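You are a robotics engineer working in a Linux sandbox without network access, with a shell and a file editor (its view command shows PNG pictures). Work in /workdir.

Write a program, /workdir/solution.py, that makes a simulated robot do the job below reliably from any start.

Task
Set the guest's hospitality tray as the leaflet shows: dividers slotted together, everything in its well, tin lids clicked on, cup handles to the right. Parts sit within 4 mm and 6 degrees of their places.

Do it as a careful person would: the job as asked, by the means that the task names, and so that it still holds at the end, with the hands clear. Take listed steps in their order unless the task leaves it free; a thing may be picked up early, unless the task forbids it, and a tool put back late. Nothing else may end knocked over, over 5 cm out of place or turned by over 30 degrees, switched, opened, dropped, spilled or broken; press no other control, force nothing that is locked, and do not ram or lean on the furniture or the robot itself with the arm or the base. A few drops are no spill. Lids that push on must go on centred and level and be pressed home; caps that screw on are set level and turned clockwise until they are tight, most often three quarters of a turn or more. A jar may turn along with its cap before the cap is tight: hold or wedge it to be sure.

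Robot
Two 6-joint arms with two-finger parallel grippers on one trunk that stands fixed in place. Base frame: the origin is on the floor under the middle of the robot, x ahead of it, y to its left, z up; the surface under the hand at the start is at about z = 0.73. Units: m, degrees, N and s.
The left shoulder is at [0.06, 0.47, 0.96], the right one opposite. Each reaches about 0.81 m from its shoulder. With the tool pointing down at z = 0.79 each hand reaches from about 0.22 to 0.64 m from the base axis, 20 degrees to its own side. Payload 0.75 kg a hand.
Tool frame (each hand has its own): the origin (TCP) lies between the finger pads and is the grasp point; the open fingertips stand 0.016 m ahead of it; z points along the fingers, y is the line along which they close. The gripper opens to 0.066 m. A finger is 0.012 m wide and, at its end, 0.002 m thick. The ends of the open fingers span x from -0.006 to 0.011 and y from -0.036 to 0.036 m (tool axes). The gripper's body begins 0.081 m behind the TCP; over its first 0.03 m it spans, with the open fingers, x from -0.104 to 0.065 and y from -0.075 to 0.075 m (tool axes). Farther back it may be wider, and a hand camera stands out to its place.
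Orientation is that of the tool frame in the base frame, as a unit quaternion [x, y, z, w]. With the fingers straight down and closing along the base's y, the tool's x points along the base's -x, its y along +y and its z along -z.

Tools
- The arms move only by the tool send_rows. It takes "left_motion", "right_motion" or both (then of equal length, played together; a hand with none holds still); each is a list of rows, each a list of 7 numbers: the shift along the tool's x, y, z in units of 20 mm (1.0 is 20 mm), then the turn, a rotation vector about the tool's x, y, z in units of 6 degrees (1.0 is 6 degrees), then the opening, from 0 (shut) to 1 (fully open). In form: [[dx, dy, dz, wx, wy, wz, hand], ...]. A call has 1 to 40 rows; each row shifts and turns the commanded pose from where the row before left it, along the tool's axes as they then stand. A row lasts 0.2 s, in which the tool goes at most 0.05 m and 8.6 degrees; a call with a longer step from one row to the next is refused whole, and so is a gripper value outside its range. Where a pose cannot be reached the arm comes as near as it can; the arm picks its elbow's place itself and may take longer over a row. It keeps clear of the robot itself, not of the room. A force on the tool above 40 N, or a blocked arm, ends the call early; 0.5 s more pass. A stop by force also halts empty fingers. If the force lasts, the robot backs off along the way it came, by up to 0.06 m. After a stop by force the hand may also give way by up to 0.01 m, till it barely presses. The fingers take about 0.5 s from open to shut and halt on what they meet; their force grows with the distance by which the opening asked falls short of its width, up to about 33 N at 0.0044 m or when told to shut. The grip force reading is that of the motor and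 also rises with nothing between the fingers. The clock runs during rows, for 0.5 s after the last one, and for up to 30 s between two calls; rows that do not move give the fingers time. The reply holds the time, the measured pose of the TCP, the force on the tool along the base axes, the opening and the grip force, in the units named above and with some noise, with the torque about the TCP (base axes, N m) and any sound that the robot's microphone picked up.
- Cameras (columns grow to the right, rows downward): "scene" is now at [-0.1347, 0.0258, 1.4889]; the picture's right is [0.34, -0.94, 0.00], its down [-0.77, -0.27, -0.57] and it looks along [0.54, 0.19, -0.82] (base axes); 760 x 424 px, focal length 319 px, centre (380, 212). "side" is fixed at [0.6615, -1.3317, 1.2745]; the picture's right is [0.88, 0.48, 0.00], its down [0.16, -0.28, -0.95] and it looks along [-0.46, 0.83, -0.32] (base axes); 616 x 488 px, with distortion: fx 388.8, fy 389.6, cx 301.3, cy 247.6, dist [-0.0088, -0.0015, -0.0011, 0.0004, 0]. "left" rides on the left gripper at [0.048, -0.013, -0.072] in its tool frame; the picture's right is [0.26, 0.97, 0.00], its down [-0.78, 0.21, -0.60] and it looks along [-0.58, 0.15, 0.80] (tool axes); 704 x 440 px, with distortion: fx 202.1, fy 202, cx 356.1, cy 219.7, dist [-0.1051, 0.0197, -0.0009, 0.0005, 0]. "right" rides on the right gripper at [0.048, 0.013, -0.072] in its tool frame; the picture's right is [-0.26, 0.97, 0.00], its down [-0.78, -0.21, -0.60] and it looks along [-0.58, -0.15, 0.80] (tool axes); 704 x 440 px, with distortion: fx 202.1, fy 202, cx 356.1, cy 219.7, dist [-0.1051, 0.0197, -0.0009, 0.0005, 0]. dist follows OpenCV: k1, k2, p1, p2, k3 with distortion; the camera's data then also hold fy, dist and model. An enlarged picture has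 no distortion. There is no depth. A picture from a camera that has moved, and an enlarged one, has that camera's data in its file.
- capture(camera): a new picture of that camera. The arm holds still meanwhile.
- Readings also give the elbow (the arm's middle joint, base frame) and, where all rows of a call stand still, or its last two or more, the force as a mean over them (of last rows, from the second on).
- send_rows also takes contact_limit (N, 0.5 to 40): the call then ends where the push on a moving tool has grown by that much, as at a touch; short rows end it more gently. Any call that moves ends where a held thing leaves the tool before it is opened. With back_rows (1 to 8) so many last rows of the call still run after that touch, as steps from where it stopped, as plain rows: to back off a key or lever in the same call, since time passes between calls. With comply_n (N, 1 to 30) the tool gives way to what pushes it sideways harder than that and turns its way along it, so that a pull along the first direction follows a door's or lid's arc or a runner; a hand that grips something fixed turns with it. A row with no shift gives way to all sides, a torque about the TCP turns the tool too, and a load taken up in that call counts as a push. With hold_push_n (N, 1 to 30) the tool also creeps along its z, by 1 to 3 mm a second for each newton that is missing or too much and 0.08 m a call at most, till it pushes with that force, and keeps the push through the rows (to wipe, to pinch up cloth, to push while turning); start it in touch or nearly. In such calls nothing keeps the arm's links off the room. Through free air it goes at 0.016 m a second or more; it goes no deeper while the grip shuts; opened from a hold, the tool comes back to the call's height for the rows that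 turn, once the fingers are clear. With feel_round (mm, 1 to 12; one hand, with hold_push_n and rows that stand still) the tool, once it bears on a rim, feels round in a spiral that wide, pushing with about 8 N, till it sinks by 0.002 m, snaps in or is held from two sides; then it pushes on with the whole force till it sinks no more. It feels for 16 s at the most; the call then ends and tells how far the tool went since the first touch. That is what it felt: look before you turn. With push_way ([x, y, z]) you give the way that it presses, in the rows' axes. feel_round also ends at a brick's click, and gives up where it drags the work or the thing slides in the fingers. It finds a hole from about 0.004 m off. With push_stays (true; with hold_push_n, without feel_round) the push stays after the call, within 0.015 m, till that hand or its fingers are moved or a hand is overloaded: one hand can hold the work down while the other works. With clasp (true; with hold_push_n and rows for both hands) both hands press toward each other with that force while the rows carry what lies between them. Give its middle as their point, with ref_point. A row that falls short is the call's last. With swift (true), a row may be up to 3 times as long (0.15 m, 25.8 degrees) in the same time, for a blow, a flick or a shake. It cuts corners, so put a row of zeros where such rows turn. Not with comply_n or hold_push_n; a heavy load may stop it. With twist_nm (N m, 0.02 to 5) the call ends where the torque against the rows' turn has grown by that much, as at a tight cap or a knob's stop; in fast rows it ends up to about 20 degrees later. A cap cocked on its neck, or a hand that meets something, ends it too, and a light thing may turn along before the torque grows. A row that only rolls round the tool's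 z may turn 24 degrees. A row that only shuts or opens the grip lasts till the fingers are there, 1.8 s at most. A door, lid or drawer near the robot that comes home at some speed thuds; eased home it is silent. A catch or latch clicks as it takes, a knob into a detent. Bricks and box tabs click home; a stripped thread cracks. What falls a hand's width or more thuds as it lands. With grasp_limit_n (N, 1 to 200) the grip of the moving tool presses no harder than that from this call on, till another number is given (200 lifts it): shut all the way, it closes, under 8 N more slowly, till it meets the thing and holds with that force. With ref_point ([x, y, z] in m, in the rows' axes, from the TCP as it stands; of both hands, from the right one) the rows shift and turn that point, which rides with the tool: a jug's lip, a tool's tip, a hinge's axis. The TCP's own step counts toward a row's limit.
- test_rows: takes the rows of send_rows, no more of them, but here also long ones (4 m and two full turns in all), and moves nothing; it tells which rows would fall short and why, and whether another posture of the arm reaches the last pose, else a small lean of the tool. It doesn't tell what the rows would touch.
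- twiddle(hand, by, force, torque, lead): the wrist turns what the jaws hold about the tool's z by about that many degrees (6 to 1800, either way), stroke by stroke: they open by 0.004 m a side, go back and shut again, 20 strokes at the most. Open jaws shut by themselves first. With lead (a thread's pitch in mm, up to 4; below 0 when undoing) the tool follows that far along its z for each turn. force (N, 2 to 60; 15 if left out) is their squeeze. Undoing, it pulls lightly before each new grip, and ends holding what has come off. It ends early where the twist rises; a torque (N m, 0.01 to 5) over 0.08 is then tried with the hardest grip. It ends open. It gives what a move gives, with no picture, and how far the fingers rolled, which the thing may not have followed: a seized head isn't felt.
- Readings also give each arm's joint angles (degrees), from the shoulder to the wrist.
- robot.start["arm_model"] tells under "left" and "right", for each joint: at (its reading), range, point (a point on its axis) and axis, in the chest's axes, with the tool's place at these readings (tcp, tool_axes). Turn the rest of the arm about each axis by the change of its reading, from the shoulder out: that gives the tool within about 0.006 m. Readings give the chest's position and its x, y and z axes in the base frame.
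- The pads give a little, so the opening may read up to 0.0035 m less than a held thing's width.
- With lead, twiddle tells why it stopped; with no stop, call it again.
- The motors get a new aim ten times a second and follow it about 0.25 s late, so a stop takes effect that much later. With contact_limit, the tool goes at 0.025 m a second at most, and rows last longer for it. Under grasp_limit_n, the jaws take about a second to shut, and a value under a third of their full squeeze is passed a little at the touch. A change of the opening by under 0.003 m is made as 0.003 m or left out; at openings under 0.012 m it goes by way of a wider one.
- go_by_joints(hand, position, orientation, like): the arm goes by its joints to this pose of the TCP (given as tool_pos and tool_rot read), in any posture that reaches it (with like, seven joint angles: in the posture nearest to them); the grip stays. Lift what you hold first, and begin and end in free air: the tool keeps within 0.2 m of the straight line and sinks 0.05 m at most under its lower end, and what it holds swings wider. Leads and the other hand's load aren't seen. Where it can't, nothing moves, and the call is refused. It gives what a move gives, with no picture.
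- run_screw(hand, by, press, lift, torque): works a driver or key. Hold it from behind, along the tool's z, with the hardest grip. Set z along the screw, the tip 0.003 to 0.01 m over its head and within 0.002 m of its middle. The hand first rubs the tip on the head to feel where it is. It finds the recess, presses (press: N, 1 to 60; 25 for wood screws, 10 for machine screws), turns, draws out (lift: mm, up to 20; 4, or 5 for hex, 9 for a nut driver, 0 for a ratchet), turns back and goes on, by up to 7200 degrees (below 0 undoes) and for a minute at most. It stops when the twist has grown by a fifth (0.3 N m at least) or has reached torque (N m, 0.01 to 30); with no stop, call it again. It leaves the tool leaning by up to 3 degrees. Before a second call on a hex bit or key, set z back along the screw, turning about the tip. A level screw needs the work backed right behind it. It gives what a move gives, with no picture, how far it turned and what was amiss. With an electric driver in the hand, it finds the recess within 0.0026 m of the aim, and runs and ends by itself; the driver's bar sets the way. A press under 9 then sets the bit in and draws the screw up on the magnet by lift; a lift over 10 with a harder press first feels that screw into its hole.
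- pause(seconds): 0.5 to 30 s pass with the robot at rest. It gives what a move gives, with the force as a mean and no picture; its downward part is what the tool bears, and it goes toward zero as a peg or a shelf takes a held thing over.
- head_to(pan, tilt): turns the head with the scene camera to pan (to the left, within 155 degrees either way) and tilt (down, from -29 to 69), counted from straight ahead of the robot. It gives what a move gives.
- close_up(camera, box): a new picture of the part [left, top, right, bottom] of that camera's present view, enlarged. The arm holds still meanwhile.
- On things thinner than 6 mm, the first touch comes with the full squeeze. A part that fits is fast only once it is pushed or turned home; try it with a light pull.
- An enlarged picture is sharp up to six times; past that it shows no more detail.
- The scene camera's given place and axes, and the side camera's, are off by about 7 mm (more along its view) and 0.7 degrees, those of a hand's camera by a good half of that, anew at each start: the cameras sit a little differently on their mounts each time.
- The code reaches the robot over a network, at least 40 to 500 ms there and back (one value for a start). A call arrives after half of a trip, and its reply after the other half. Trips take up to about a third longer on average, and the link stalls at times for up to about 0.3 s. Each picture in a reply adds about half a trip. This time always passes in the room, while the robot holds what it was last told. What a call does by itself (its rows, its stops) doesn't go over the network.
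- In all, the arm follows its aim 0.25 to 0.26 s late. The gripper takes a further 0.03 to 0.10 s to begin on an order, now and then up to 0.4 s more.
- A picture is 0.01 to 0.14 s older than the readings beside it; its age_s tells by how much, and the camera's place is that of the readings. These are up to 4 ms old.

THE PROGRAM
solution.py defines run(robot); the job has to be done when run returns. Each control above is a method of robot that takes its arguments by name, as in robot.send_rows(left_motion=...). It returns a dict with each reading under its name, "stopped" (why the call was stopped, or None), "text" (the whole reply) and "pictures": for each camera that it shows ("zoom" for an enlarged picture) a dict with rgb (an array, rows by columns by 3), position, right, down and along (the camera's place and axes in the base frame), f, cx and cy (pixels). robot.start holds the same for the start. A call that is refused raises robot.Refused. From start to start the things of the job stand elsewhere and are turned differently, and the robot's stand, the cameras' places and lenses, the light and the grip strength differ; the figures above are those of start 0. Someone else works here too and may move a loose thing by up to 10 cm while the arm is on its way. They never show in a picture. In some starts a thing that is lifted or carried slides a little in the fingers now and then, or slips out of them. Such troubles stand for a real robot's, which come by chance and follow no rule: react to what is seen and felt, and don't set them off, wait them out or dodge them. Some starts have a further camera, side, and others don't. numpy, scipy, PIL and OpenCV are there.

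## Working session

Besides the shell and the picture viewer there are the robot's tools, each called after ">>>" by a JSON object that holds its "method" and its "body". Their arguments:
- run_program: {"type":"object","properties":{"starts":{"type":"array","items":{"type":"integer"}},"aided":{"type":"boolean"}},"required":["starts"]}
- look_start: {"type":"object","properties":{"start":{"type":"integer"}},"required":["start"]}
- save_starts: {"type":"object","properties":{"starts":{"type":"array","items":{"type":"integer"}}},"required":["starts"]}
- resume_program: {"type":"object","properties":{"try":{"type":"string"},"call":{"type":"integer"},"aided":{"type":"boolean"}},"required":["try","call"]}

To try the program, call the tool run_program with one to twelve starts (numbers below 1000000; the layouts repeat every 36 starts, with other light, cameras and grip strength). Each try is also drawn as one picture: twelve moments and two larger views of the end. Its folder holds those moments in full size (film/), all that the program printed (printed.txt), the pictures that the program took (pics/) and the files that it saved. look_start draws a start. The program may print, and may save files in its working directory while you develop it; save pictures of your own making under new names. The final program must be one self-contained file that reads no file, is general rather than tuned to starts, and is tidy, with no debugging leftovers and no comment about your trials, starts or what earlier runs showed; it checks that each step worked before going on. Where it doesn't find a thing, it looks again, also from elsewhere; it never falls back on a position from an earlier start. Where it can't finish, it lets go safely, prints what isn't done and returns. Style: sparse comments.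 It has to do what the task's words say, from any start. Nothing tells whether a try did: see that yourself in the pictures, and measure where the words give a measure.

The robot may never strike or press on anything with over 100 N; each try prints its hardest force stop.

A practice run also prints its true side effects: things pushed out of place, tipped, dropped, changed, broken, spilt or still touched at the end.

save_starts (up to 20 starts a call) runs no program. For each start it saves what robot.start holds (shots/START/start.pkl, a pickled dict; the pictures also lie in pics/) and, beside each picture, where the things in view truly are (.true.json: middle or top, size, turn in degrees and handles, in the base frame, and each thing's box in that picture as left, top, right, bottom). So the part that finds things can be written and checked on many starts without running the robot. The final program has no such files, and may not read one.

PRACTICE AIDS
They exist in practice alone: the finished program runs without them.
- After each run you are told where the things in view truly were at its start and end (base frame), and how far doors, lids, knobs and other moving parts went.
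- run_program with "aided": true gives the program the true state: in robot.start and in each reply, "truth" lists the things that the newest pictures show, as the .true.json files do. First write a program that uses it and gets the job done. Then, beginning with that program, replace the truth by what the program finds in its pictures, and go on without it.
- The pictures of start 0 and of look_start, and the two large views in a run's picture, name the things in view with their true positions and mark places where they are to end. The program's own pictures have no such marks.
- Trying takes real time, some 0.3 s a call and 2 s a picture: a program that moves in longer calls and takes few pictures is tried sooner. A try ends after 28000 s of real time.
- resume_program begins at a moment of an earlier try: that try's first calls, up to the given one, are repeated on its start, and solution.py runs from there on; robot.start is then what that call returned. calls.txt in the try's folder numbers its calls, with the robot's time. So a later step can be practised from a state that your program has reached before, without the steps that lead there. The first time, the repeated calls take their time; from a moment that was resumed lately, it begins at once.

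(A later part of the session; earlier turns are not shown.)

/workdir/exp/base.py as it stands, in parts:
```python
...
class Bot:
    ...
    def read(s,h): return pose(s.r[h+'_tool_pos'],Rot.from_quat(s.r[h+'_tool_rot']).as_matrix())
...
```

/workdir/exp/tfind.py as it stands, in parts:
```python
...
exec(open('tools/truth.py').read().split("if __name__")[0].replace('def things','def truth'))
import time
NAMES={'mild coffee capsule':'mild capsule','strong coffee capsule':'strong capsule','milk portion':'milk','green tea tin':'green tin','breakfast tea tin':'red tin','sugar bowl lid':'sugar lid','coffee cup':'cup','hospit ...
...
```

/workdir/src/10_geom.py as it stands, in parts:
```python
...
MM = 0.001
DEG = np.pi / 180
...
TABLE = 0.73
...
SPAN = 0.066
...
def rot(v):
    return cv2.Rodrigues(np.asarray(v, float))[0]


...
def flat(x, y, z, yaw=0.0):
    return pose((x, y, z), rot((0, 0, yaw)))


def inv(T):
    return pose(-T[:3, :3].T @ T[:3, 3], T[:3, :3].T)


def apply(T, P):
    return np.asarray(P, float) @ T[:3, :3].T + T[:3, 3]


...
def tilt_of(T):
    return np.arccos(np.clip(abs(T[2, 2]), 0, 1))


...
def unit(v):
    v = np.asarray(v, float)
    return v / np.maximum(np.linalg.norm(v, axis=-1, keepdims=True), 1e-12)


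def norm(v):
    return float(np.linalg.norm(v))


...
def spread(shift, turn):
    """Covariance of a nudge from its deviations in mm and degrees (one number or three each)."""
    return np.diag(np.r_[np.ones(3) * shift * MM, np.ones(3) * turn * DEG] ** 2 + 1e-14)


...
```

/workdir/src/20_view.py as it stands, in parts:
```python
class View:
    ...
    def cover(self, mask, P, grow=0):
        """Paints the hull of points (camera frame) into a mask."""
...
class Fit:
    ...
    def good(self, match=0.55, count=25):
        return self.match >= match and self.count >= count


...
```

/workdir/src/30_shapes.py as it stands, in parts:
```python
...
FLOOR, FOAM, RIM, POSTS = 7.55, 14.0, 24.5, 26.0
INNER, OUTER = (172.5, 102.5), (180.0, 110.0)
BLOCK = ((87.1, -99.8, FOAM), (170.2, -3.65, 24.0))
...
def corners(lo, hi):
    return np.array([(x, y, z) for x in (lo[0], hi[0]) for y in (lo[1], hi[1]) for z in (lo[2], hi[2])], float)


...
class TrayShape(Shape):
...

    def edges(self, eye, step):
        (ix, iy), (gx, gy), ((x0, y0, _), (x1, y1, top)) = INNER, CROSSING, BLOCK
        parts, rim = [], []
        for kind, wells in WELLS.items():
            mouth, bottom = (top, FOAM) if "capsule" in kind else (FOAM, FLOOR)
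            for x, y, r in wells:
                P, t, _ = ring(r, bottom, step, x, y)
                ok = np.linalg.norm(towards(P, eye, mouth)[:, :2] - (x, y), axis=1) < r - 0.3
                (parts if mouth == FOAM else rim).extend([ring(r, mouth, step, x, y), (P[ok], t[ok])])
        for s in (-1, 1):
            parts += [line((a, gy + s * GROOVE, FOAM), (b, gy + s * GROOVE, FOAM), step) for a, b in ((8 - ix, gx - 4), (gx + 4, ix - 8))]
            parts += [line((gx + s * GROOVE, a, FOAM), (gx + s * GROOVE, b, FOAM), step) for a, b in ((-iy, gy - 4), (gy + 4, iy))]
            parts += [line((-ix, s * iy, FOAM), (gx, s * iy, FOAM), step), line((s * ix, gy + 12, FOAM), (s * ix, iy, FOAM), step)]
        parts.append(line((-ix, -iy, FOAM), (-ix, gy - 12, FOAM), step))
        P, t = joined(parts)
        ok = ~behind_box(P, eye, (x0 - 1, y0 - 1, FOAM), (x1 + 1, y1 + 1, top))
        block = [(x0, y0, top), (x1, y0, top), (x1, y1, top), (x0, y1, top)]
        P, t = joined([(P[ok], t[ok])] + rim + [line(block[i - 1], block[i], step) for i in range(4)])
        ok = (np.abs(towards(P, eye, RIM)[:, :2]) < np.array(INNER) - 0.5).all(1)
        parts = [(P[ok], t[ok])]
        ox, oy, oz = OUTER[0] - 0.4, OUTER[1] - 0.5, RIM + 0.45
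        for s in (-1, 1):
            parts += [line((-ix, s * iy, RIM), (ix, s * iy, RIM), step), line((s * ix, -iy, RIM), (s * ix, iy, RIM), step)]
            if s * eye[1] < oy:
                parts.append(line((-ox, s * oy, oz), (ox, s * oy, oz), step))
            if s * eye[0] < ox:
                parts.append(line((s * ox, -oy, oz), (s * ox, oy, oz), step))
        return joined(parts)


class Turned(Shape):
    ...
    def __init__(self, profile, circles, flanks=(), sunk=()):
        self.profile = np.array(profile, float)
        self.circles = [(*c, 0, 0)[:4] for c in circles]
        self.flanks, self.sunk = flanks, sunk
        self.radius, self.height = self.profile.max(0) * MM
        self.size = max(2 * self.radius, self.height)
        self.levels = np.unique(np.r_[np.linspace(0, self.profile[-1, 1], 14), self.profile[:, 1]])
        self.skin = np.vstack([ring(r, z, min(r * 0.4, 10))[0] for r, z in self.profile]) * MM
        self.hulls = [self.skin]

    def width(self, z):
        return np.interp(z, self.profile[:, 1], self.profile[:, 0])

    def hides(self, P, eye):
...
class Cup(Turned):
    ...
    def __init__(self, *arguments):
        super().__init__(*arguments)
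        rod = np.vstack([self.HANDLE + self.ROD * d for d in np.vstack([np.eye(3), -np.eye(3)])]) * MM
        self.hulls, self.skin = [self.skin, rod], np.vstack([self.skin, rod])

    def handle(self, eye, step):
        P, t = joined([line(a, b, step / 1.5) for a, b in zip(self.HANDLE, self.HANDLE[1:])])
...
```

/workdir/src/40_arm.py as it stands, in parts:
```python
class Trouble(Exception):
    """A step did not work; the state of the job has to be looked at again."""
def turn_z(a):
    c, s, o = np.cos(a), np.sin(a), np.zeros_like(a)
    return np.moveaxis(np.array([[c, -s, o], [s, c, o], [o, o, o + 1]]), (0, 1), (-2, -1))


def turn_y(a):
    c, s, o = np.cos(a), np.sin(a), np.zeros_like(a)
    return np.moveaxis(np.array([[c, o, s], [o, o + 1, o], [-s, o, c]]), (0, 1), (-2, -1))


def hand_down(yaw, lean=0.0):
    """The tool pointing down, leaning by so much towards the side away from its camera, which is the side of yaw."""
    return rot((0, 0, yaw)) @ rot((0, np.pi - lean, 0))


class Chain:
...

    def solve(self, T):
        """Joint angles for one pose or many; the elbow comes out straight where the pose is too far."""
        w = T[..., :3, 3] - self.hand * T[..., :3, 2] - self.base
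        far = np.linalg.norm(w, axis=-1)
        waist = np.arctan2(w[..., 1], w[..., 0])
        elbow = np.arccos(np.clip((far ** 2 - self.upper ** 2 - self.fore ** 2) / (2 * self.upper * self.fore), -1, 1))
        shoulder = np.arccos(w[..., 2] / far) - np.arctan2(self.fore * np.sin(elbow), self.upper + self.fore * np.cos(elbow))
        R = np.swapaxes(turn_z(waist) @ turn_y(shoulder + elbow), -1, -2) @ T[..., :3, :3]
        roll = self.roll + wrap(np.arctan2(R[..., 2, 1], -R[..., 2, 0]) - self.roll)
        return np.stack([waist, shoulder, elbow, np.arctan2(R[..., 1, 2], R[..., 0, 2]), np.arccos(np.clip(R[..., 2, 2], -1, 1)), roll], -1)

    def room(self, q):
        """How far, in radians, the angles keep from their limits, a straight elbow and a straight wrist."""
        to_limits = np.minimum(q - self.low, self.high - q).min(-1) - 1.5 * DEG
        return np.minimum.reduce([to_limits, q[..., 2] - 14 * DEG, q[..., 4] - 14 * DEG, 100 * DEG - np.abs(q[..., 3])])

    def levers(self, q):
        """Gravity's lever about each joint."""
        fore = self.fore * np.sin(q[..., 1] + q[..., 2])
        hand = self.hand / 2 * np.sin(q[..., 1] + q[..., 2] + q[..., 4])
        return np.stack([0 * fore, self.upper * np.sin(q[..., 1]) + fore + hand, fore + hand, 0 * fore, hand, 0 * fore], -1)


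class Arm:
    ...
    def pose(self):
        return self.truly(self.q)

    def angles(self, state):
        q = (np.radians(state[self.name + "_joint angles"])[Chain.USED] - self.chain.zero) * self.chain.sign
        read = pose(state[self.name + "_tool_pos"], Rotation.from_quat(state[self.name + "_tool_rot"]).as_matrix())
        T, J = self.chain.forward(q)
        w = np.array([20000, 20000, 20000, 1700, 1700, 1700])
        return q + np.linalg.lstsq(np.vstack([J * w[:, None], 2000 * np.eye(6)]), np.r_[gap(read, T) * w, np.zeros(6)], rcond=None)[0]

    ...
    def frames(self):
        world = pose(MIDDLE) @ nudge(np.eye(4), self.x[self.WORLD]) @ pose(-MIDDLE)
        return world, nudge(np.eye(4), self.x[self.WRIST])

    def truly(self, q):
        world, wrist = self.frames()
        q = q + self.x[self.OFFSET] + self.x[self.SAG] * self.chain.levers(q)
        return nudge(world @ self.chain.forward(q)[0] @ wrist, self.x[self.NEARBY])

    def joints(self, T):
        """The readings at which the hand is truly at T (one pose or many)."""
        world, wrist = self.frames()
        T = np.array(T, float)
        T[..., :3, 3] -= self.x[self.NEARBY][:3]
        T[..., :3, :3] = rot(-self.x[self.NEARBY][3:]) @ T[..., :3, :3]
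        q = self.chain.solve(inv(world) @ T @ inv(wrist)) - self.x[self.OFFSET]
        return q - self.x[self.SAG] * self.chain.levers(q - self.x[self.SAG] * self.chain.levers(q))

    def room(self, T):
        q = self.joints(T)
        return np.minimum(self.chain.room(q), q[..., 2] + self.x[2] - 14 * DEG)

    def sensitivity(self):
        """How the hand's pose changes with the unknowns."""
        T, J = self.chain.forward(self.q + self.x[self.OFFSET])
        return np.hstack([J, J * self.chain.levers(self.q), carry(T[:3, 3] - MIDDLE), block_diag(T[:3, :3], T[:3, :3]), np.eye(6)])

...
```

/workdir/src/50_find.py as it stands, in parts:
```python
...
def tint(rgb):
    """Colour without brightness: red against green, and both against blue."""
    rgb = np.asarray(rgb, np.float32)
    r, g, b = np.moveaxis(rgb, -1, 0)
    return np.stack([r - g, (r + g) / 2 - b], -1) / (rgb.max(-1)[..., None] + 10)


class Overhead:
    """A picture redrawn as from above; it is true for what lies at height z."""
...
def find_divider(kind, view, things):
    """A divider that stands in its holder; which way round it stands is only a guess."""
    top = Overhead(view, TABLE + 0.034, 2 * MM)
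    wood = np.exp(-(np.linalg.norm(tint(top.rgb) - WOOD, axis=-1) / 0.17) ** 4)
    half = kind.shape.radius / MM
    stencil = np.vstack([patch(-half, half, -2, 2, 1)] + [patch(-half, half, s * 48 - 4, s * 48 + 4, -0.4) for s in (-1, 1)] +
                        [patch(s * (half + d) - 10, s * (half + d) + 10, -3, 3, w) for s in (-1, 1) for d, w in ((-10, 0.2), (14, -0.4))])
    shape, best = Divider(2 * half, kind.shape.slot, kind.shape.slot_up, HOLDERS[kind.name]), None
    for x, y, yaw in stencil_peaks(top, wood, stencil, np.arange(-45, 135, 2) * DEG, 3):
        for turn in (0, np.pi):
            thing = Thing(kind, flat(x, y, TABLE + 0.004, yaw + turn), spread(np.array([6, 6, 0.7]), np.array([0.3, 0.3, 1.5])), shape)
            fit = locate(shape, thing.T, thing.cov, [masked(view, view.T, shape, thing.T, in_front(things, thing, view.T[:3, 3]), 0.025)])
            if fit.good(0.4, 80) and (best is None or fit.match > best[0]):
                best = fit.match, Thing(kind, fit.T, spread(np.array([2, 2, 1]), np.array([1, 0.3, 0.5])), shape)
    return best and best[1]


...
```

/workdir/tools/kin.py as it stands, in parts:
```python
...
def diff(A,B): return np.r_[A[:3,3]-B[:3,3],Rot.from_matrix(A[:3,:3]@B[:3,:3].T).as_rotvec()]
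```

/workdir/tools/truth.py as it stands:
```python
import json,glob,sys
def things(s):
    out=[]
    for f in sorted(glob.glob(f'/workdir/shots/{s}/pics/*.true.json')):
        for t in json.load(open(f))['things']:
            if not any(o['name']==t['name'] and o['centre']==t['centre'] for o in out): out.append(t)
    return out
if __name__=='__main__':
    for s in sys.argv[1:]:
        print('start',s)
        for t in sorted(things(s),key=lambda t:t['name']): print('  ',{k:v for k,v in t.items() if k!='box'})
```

View /workdir/view/a.png

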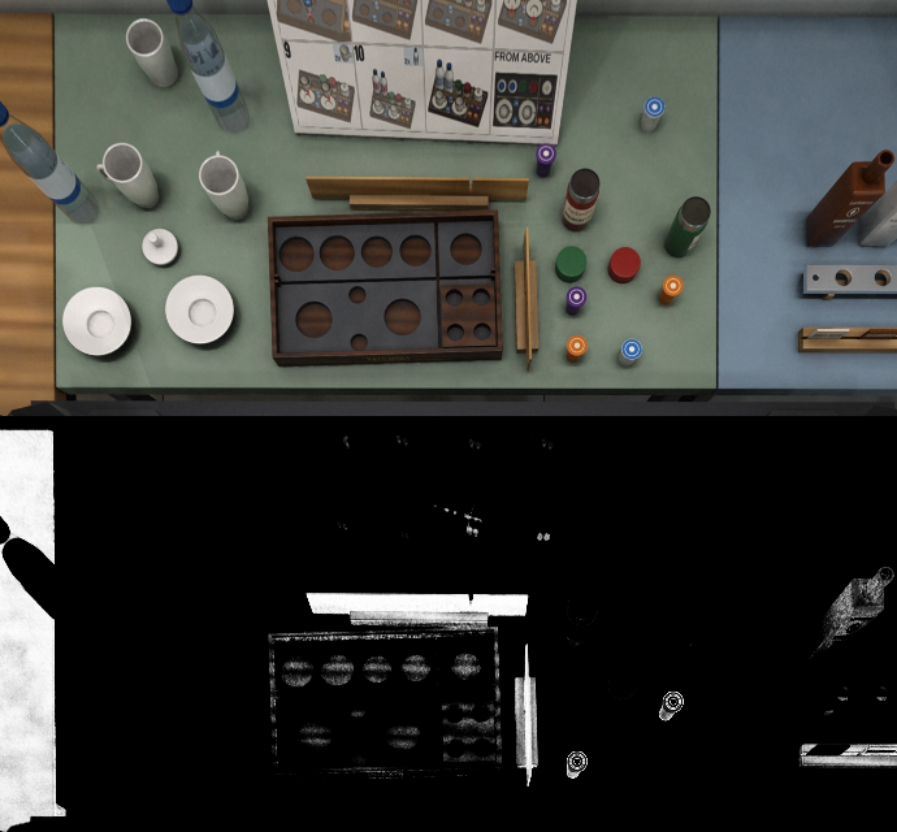

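```bash
cd /workdir; python - <<'E'
s=open('src/50_find.py').read()
s=s.replace('''    top = Overhead(view, TABLE + 0.034, 2 * MM)
    wood = np.exp(-(np.linalg.norm(tint(top.rgb) - WOOD, axis=-1) / 0.17) ** 4)
''','''    rest = copy.copy(view)
    rest.blind = view.blind.copy()
    for thing in things:
        rest.cover(rest.blind, apply(inv(view.T) @ thing.T, thing.shape.skin))
    top = Overhead(rest, TABLE + 0.036, 2 * MM)
    wood = np.exp(-(np.linalg.norm(tint(top.rgb) - WOOD, axis=-1) / 0.22) ** 4)
''')
s=s.replace("np.arange(-45, 135, 2) * DEG, 3):","np.arange(-45, 135, 2) * DEG, 4):")
s=s.replace("flat(x, y, TABLE + 0.004, yaw + turn), spread(np.array([6, 6, 0.7])","flat(x, y, TABLE + 0.004, yaw + turn), spread(np.array([8, 8, 0.7])")
s=s.replace('''            if fit.good(0.4, 80) and (best''','''            DEBUG and print(kind.name, round(x,3), round(y,3), round(yaw/DEG), fit.match, fit.count)
            if fit.good(0.4, 80) and (best''')
open('src/50_find.py','w').write(s)
E
sed -i 's/^import time/import time; DEBUG=1/' exp/tfind.py; python exp/tfind.py 0 3 | grep divider
```

```text
long divider 0.552 0.076 89 0.6943972835314092 409
long divider 0.552 0.076 89 0.816260162601626 502
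long divider 0.384 0.674 -1 0.29963235294117646 163
long divider 0.384 0.674 -1 0.33698030634573306 154
long divider 0.542 0.138 83 0.38591117917304746 252
long divider 0.542 0.138 83 0.39236641221374047 257
long divider 0.448 0.674 15 0.2271062271062271 62
long divider 0.448 0.674 15 0.14460784313725492 59
short divider 0.52 0.072 91 0.5855263157894737 89
short divider 0.52 0.072 91 0.5855263157894737 89
short divider 0.71 0.664 15 0.12099644128113879 34
short divider 0.71 0.664 15 0.1299638989169675 36
short divider 0.378 -0.096 1 0.833984375 427
short divider 0.378 -0.096 1 0.8454011741682974 432
short divider 0.518 0.674 25 0.07849829351535836 23
short divider 0.518 0.674 25 0.07482993197278912 22
  long divider    0.00 n  0 col 0.00 [0.558 0.075 0.734] -90 (array([9., 3.]), -90.0)
  short divider   0.00 n  0 col 0.00 [ 0.383 -0.096  0.734] -178 (array([9., 3.]), 2.0)
long divider 0.636 0.076 87 0.6934046345811051 389
long divider 0.636 0.076 87 0.8117229129662522 457
long divider 0.634 0.136 83 0.3956228956228956 235
long divider 0.634 0.136 83 0.3815126050420168 227
long divider 0.636 0.008 99 0.3453815261044177 172
long divider 0.636 0.008 99 0.33064516129032256 164
long divider 0.634 0.046 97 0.6809269162210339 382
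long divider 0.634 0.046 97 0.8085106382978723 456
short divider 0.606 0.07 93 0.43790849673202614 67
short divider 0.606 0.07 93 0.43790849673202614 67
short divider 0.458 -0.152 3 0.7814432989690722 379
short divider 0.458 -0.152 3 0.7851239669421488 380
short divider 0.408 -0.152 -1 0.4749498997995992 237
short divider 0.408 -0.152 -1 0.3967611336032389 196
short divider 0.74 0.696 -13 0.14516129032258066 45
short divider 0.74 0.696 -13 0.12580645161290321 39
  long divider    0.00 n  0 col 0.00 [0.65  0.073 0.734] -89 (array([10.,  3.]), -89.0)
  short divider   0.00 n  0 col 0.00 [ 0.458 -0.151  0.734] -178 (array([11.,  2.]), 2.0)
```

```bash
cd /workdir; python - <<'E'
s=open('src/50_find.py').read()
s=s.replace('''            DEBUG and print(kind.name, round(x,3), round(y,3), round(yaw/DEG), fit.match, fit.count)
''','')
s=s.replace("if fit.good(0.4, 80) and","if fit.good(0.55, 120) and")
open('src/50_find.py','w').write(s)

s=open('src/40_arm.py').read()
s=s.replace('''    def solve(self, T):''','''    def links(self, q):
        """The elbow's and the wrist's places and the tool's pose, for one set of angles or many."""
        R = turn_z(q[..., 0]) @ turn_y(q[..., 1])
        elbow = self.base + R[..., 2] * self.upper
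        R = R @ turn_y(q[..., 2])
        wrist = elbow + R[..., 2] * self.fore
        T = np.zeros(q.shape[:-1] + (4, 4))
        T[..., :3, :3] = R @ turn_z(q[..., 3]) @ turn_y(q[..., 4]) @ turn_z(q[..., 5])
        T[..., :3, 3], T[..., 3, 3] = wrist + T[..., :3, 2] * self.hand, 1
        return elbow, wrist, T

    def solve(self, T):''')
old=s[s.index("    def truly(self, q):"):s.index("    def joints(self, T):")]
s=s.replace(old,'''    def truly(self, q):
        world, wrist = self.frames()
        T = world @ self.chain.links(q + self.x[self.OFFSET] + self.x[self.SAG] * self.chain.levers(q))[2] @ wrist
        T[..., :3, 3] += self.x[self.NEARBY][:3]
        T[..., :3, :3] = rot(self.x[self.NEARBY][3:]) @ T[..., :3, :3]
        return T

''')
old=s[s.index("    def room(self, T):"):s.index("    def sensitivity")]
s=s.replace(old,'''    def room(self, q):
        return np.minimum(self.chain.room(q), q[..., 2] + self.x[2] - 14 * DEG)

    def within_reach(self, T):
        """Joint angles for poses, each drawn towards the shoulder as far as it must be."""
        inward = unit((self.chain.base - T[:, :3, 3] + self.chain.hand * T[:, :3, 2]) * (1, 1, 0))
        tries = np.repeat(T[:, None], 60, 1)
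        tries[..., :3, 3] += inward[:, None] * (np.arange(60) * 2 * MM)[:, None]
        q = self.joints(tries)
        return q[np.arange(len(T)), np.minimum(self.room(q), -1e-9).argmax(1)]

''')
open('src/40_arm.py','w').write(s)

s=open('src/30_shapes.py').read()
s=s.replace('''        self.hulls = [self.skin]

    def width''','''        self.hulls = [self.skin]
        wide = self.levels[self.width(self.levels) > 0.62 * self.radius / MM].max()
        self.tiers = [(0, self.radius, wide * MM), (0, self.width(self.levels[self.levels > wide]).max(initial=0) * MM, self.height)]

    def width''')
s=s.replace('''        self.hulls, self.skin = [self.skin, rod], np.vstack([self.skin, rod])
''','''        self.hulls, self.skin = [self.skin, rod], np.vstack([self.skin, rod])
        self.tiers += [(x * MM, 6 * MM, 51 * MM) for x in (33, 39, 45)]
''')
s=s.replace('''    def edges(self, eye, step):
        # Edges across''','''    def notch(self):
        """The same board with only its slot's edges."""
        part = copy.copy(self)
        part.lines, part.size = [(a, b) for a, b in self.lines if max(abs(a[0] - self.slot), abs(b[0] - self.slot)) < 4], 20 * MM
        return part

    def edges(self, eye, step):
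        # Edges across''')
open('src/30_shapes.py','w').write(s)
E
cat > src/60_plan.py <<'E'


PAD = np.array([2.5, 0, 8]) * MM


def gripper_points(opening):
    """Spheres (x, y, z, radius) that outline the hand in the tool's frame."""
    half, balls = opening / 2 / MM, []
    levels, backs, fronts, thicks = (-81, -55, -27, -8, 16.7), (-25, -25, -17, -11, -2), (25, 22, 17, 13, 8), (42, 36, 31, 13, 2.4)
    for z in (16.7, 11, 4, -4, -13, -22, -32, -45, -60):
        back, front, thick = (np.interp(z, levels, v) for v in (backs, fronts, thicks))
        xs, ys = (np.linspace(a, b, int((b - a) / (6 if z > -25 else 14)) + 2) for a, b in ((back, front), (half, half + thick)))
        balls += [(x, s * y, z, 0) for x in xs for y in ys for s in (-1, 1) if x in xs[[0, -1]] or y in ys[[0, -1]]]
    wide = max(58, half + 42) - 14
    balls += [(x, y, -95, 14) for x in (-14, 14) for y in np.linspace(-wide, wide, 7)]
    balls += [(x, y, z, 14) for x in (-90, -70, -50, -30, 32, 51) for y in (-20, 0, 20) for z in (-95, -120)]
    balls += [(48, 13, -75, 17), (48, -13, -75, 17)] + [(0, 0, z, 38) for z in (-125, -150, -175, -200)]
    return np.array(balls) * MM


class Obstacles:
    """What the arm must keep off: upright cylinders and boxes."""

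    def __init__(self, things, fixtures):
        self.cylinders = []
        self.boxes = [(np.eye(4), np.array([-1, -2, 0]), np.array([2, 2, TABLE - 0.005])),
                      (np.eye(4), np.array([-1, -0.62, 0]), np.array([0.185, 0.62, 0.835]))] + list(fixtures)
        for thing in things:
            if thing.kind.name == "tray":
                (ox, oy), (ix, iy) = OUTER, INNER
                parts = [((-ox, -oy, 0), (ox, oy, FOAM - 5)), BLOCK]
                for s in (-1, 1):
                    parts += [((s * ix, -oy, 0), (s * ox, oy, POSTS)), ((-ox, s * iy, 0), (ox, s * oy, RIM))]
                self.boxes += [(thing.T, *np.sort(np.array(part) * MM, axis=0)) for part in parts]
            elif isinstance(thing.shape, Divider) or tilt_of(thing.T) > 8 * DEG:
                self.boxes.append((thing.T, thing.shape.skin.min(0), thing.shape.skin.max(0)))
            else:
                self.cylinders += [(*apply(thing.T, (x, 0, top)), r) for x, r, top in thing.shape.tiers if r > 0]

    def distance(self, P):
        P = P.astype(np.float32)
        low, high = P.reshape(-1, 3).min(0) - 0.08, P.reshape(-1, 3).max(0) + 0.08
        best = np.full(P.shape[:-1], 0.08, np.float32)
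        for x, y, top, r in self.cylinders:
            if low[0] - r < x < high[0] + r and low[1] - r < y < high[1] + r and top > low[2]:
                side, above = np.hypot(P[..., 0] - x, P[..., 1] - y) - r, P[..., 2] - top
                best = np.minimum(best, np.hypot(np.maximum(side, 0), np.maximum(above, 0)) + np.minimum(np.maximum(side, above), 0))
        for T, lo, hi in self.boxes:
            box = apply(T, corners(lo, hi))
            if (box.min(0) < high).all() and (box.max(0) > low).all():
                d = np.abs((P - apply(T, (lo + hi) / 2).astype(np.float32)) @ T[:3, :3].astype(np.float32)) - ((hi - lo) / 2).astype(np.float32)
                best = np.minimum(best, np.linalg.norm(np.maximum(d, 0), axis=-1) + np.minimum(d.max(-1), 0))
        return best

    def clearance(self, arm, q, opening, load=None):
        """How far the hand, its load (points in the tool's frame) and the forearm keep off, for each set of angles."""
        balls = gripper_points(opening)
        if load is not None:
            balls = np.vstack([balls, np.c_[load, np.zeros(len(load))]])
        T = arm.truly(q)
        elbow, wrist, _ = arm.chain.links(q)
        wrist_now = T[:, :3, 3] - arm.chain.hand * T[:, :3, 2]
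        fore = wrist_now[:, None] + (elbow - wrist)[:, None] * np.linspace(0.1, 0.9, 8)[:, None]
        P = np.concatenate([balls[:, :3] @ np.swapaxes(T[:, :3, :3], 1, 2) + T[:, None, :3, 3], fore], 1)
        return (self.distance(P) - np.r_[balls[:, 3], np.full(8, 0.035)]).min(1)


def lifted(T, dz):
    T = np.array(T)
    T[..., 2, 3] += dz
    return T


class Grasps:
    """The ways to hold a kind of thing: the tool's pose in the thing's frame as it is taken and once it is held."""

    def __init__(self, kind):
        rows = []
        if isinstance(kind.shape, Divider):
            reach = kind.shape.radius - 0.011
            for x in np.linspace(-reach, reach, 17):
                for yaw, lean in np.array([(a, b) for a in (0, 180) for b in range(-10, 46, 8)]) * DEG:
                    keep = self.at((x, 0, kind.grip_height), hand_down(yaw, lean))
                    for tilt in np.array([0, 3, -3, 6, -6, 10, -10]) * DEG:
                        take = self.at((x, 0, kind.grip_height), rot((tilt, 0, 0)) @ keep[:3, :3])
                        rows.append((take, keep, (x / 0.1) ** 2 + (lean / 0.55) ** 2 + abs(tilt) / DEG * 1.5))
        elif kind.name == "saucer":
            for side, tilt, lean in np.array([(a, b, c) for a in (0, 180) for b in (8, 0, -8) for c in (0, 10, 20, 30)]) * DEG:
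                R = rot((tilt, 0, 0)) @ hand_down(side, lean)
                tip = np.array([3, -R[1, 1] / abs(R[1, 1]) * kind.grip_width / MM / 2, 16.5]) * MM
                keep = pose(np.array([0, 21, 8.2 + 5 * np.sin(lean)]) * MM - R @ tip, R)
                rows.append((keep, keep, (lean / 0.3) ** 2 + ((tilt - 5 * DEG) / 0.2) ** 2))
        else:
            yaws = [0] if kind.round else [a + b for a in range(-50, 51, 10) for b in (0, 180)]
            for yaw, lean in np.array([(a, b) for a in yaws for b in range(0, 56, 6)]) * DEG:
                keep = self.at((0, 0, kind.grip_height), hand_down(yaw, lean))
                rows.append((keep, keep, (lean / 0.45) ** 2 + np.sin(yaw) ** 2))
        self.take, self.keep, self.cost = (np.array(column) for column in zip(*rows))

    @staticmethod
    def at(point, R):
        return pose(np.array(point) - R @ PAD, R)


def turns(kind):
    """The turns about its own axis that leave a kind of thing the same."""
    return np.array([flat(0, 0, 0, a * DEG) for a in (range(0, 360, 10) if kind.round else [0])])


def rate(arm, T, obstacles, opening, rise, least=1.5 * MM):
    """The cost of working at these poses: infinite out of reach or too near something, and rising towards that."""
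    shape, T = T.shape[:-2], T.reshape(-1, 4, 4)
    q = arm.joints(T)
    room = np.minimum(arm.room(q), arm.room(arm.joints(lifted(T, rise))) + 1 * DEG)
    cost = np.full(len(T), np.inf)
    ok = np.flatnonzero(room > 0)
    if len(ok):
        clear = np.concatenate([obstacles.clearance(arm, q[part], opening) for part in np.array_split(ok, len(ok) // 150 + 1)])
        cost[ok] = np.where(clear > least, 6 * np.exp(-(clear - least) / 0.003) + 3 * np.exp(-room[ok] / (2.5 * DEG)), np.inf)
        cost[ok] += 0.15 * (q[ok, 5] - arm.chain.roll) ** 2 + 0.8 * q[ok, 3] ** 2
    return cost.reshape(shape)


def stride(arm, path, step):
    """A path of joint angles cut into rows of at most this length."""
    T = arm.chain.links(path)[2]
    turn = np.arccos(np.clip((np.einsum("nij,nij->n", T[1:, :3, :3], T[:-1, :3, :3]) - 1) / 2, -1, 1))
    length = np.r_[0, np.cumsum(np.maximum(np.linalg.norm(np.diff(T[:, :3, 3], axis=0), axis=1) / step, turn / (7 * DEG)) + 1e-9)]
    at = np.linspace(0, length[-1], int(length[-1]) + 2)[1:]
    return np.stack([np.interp(at, length, column) for column in path.T], -1)


def route(arm, T, obstacles, load, margin=16 * MM):
    """The lowest free way to a pose: up, across and down, as rows of joint angles."""
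    start, best = arm.pose, (-np.inf, None)
    opening = max(arm.width, arm.opening * SPAN)
    for rise, pull in sorted(((a, b) for a in (0, 25, 50, 80, 120, 170, 230) for b in (0, 15, 35, 60)), key=lambda c: c[0] + 3 * c[1]):
        low, high = sorted((start[2, 3], T[2, 3]))
        level = low + rise * MM
        up, down = (arm.within_reach(lifted([A] * 12, np.linspace(0, max(level - A[2, 3], 0), 12))) for A in (start, T))
        up[0], down[0] = arm.q, arm.joints(T)
        s = np.linspace(0, 1, 30)[:, None]
        across = up[-1] + (down[-1] - up[-1]) * s + np.sin(np.pi * s) * np.array([0, -0.55, 1, 0, -0.45, 0]) * pull * DEG
        path = np.vstack([up, across, down[::-1]])
        clear = obstacles.clearance(arm, path, opening, load)
        P = arm.truly(path)[:, :3, 3]
        ends = [min(clear[i], margin) - 1.5 * MM + 0.15 * np.linalg.norm((P - P[i])[:, :2], axis=1) for i in (0, -1)]
        slack = (clear - np.minimum(margin, np.minimum(*ends))).min() + min(0, arm.room(across[1:-1]).min() + 2 * DEG)
        if slack > best[0]:
            best = slack, (up, across, down[::-1])
        if slack >= 0:
            break
    if best[0] < -0.6 * margin:
        raise Trouble(f"the {arm.name} arm has no free way")
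    legs = [stride(arm, leg, step) for leg, step in zip(best[1], (0.02, 0.035, 0.02)) if np.abs(leg[-1] - leg[0]).max() > 0.01 * DEG]
    return np.vstack([np.vstack([leg, leg[-1]]) for leg in legs])[:-1] if legs else best[1][2][-1:]
E
```

```text
(no output)
```

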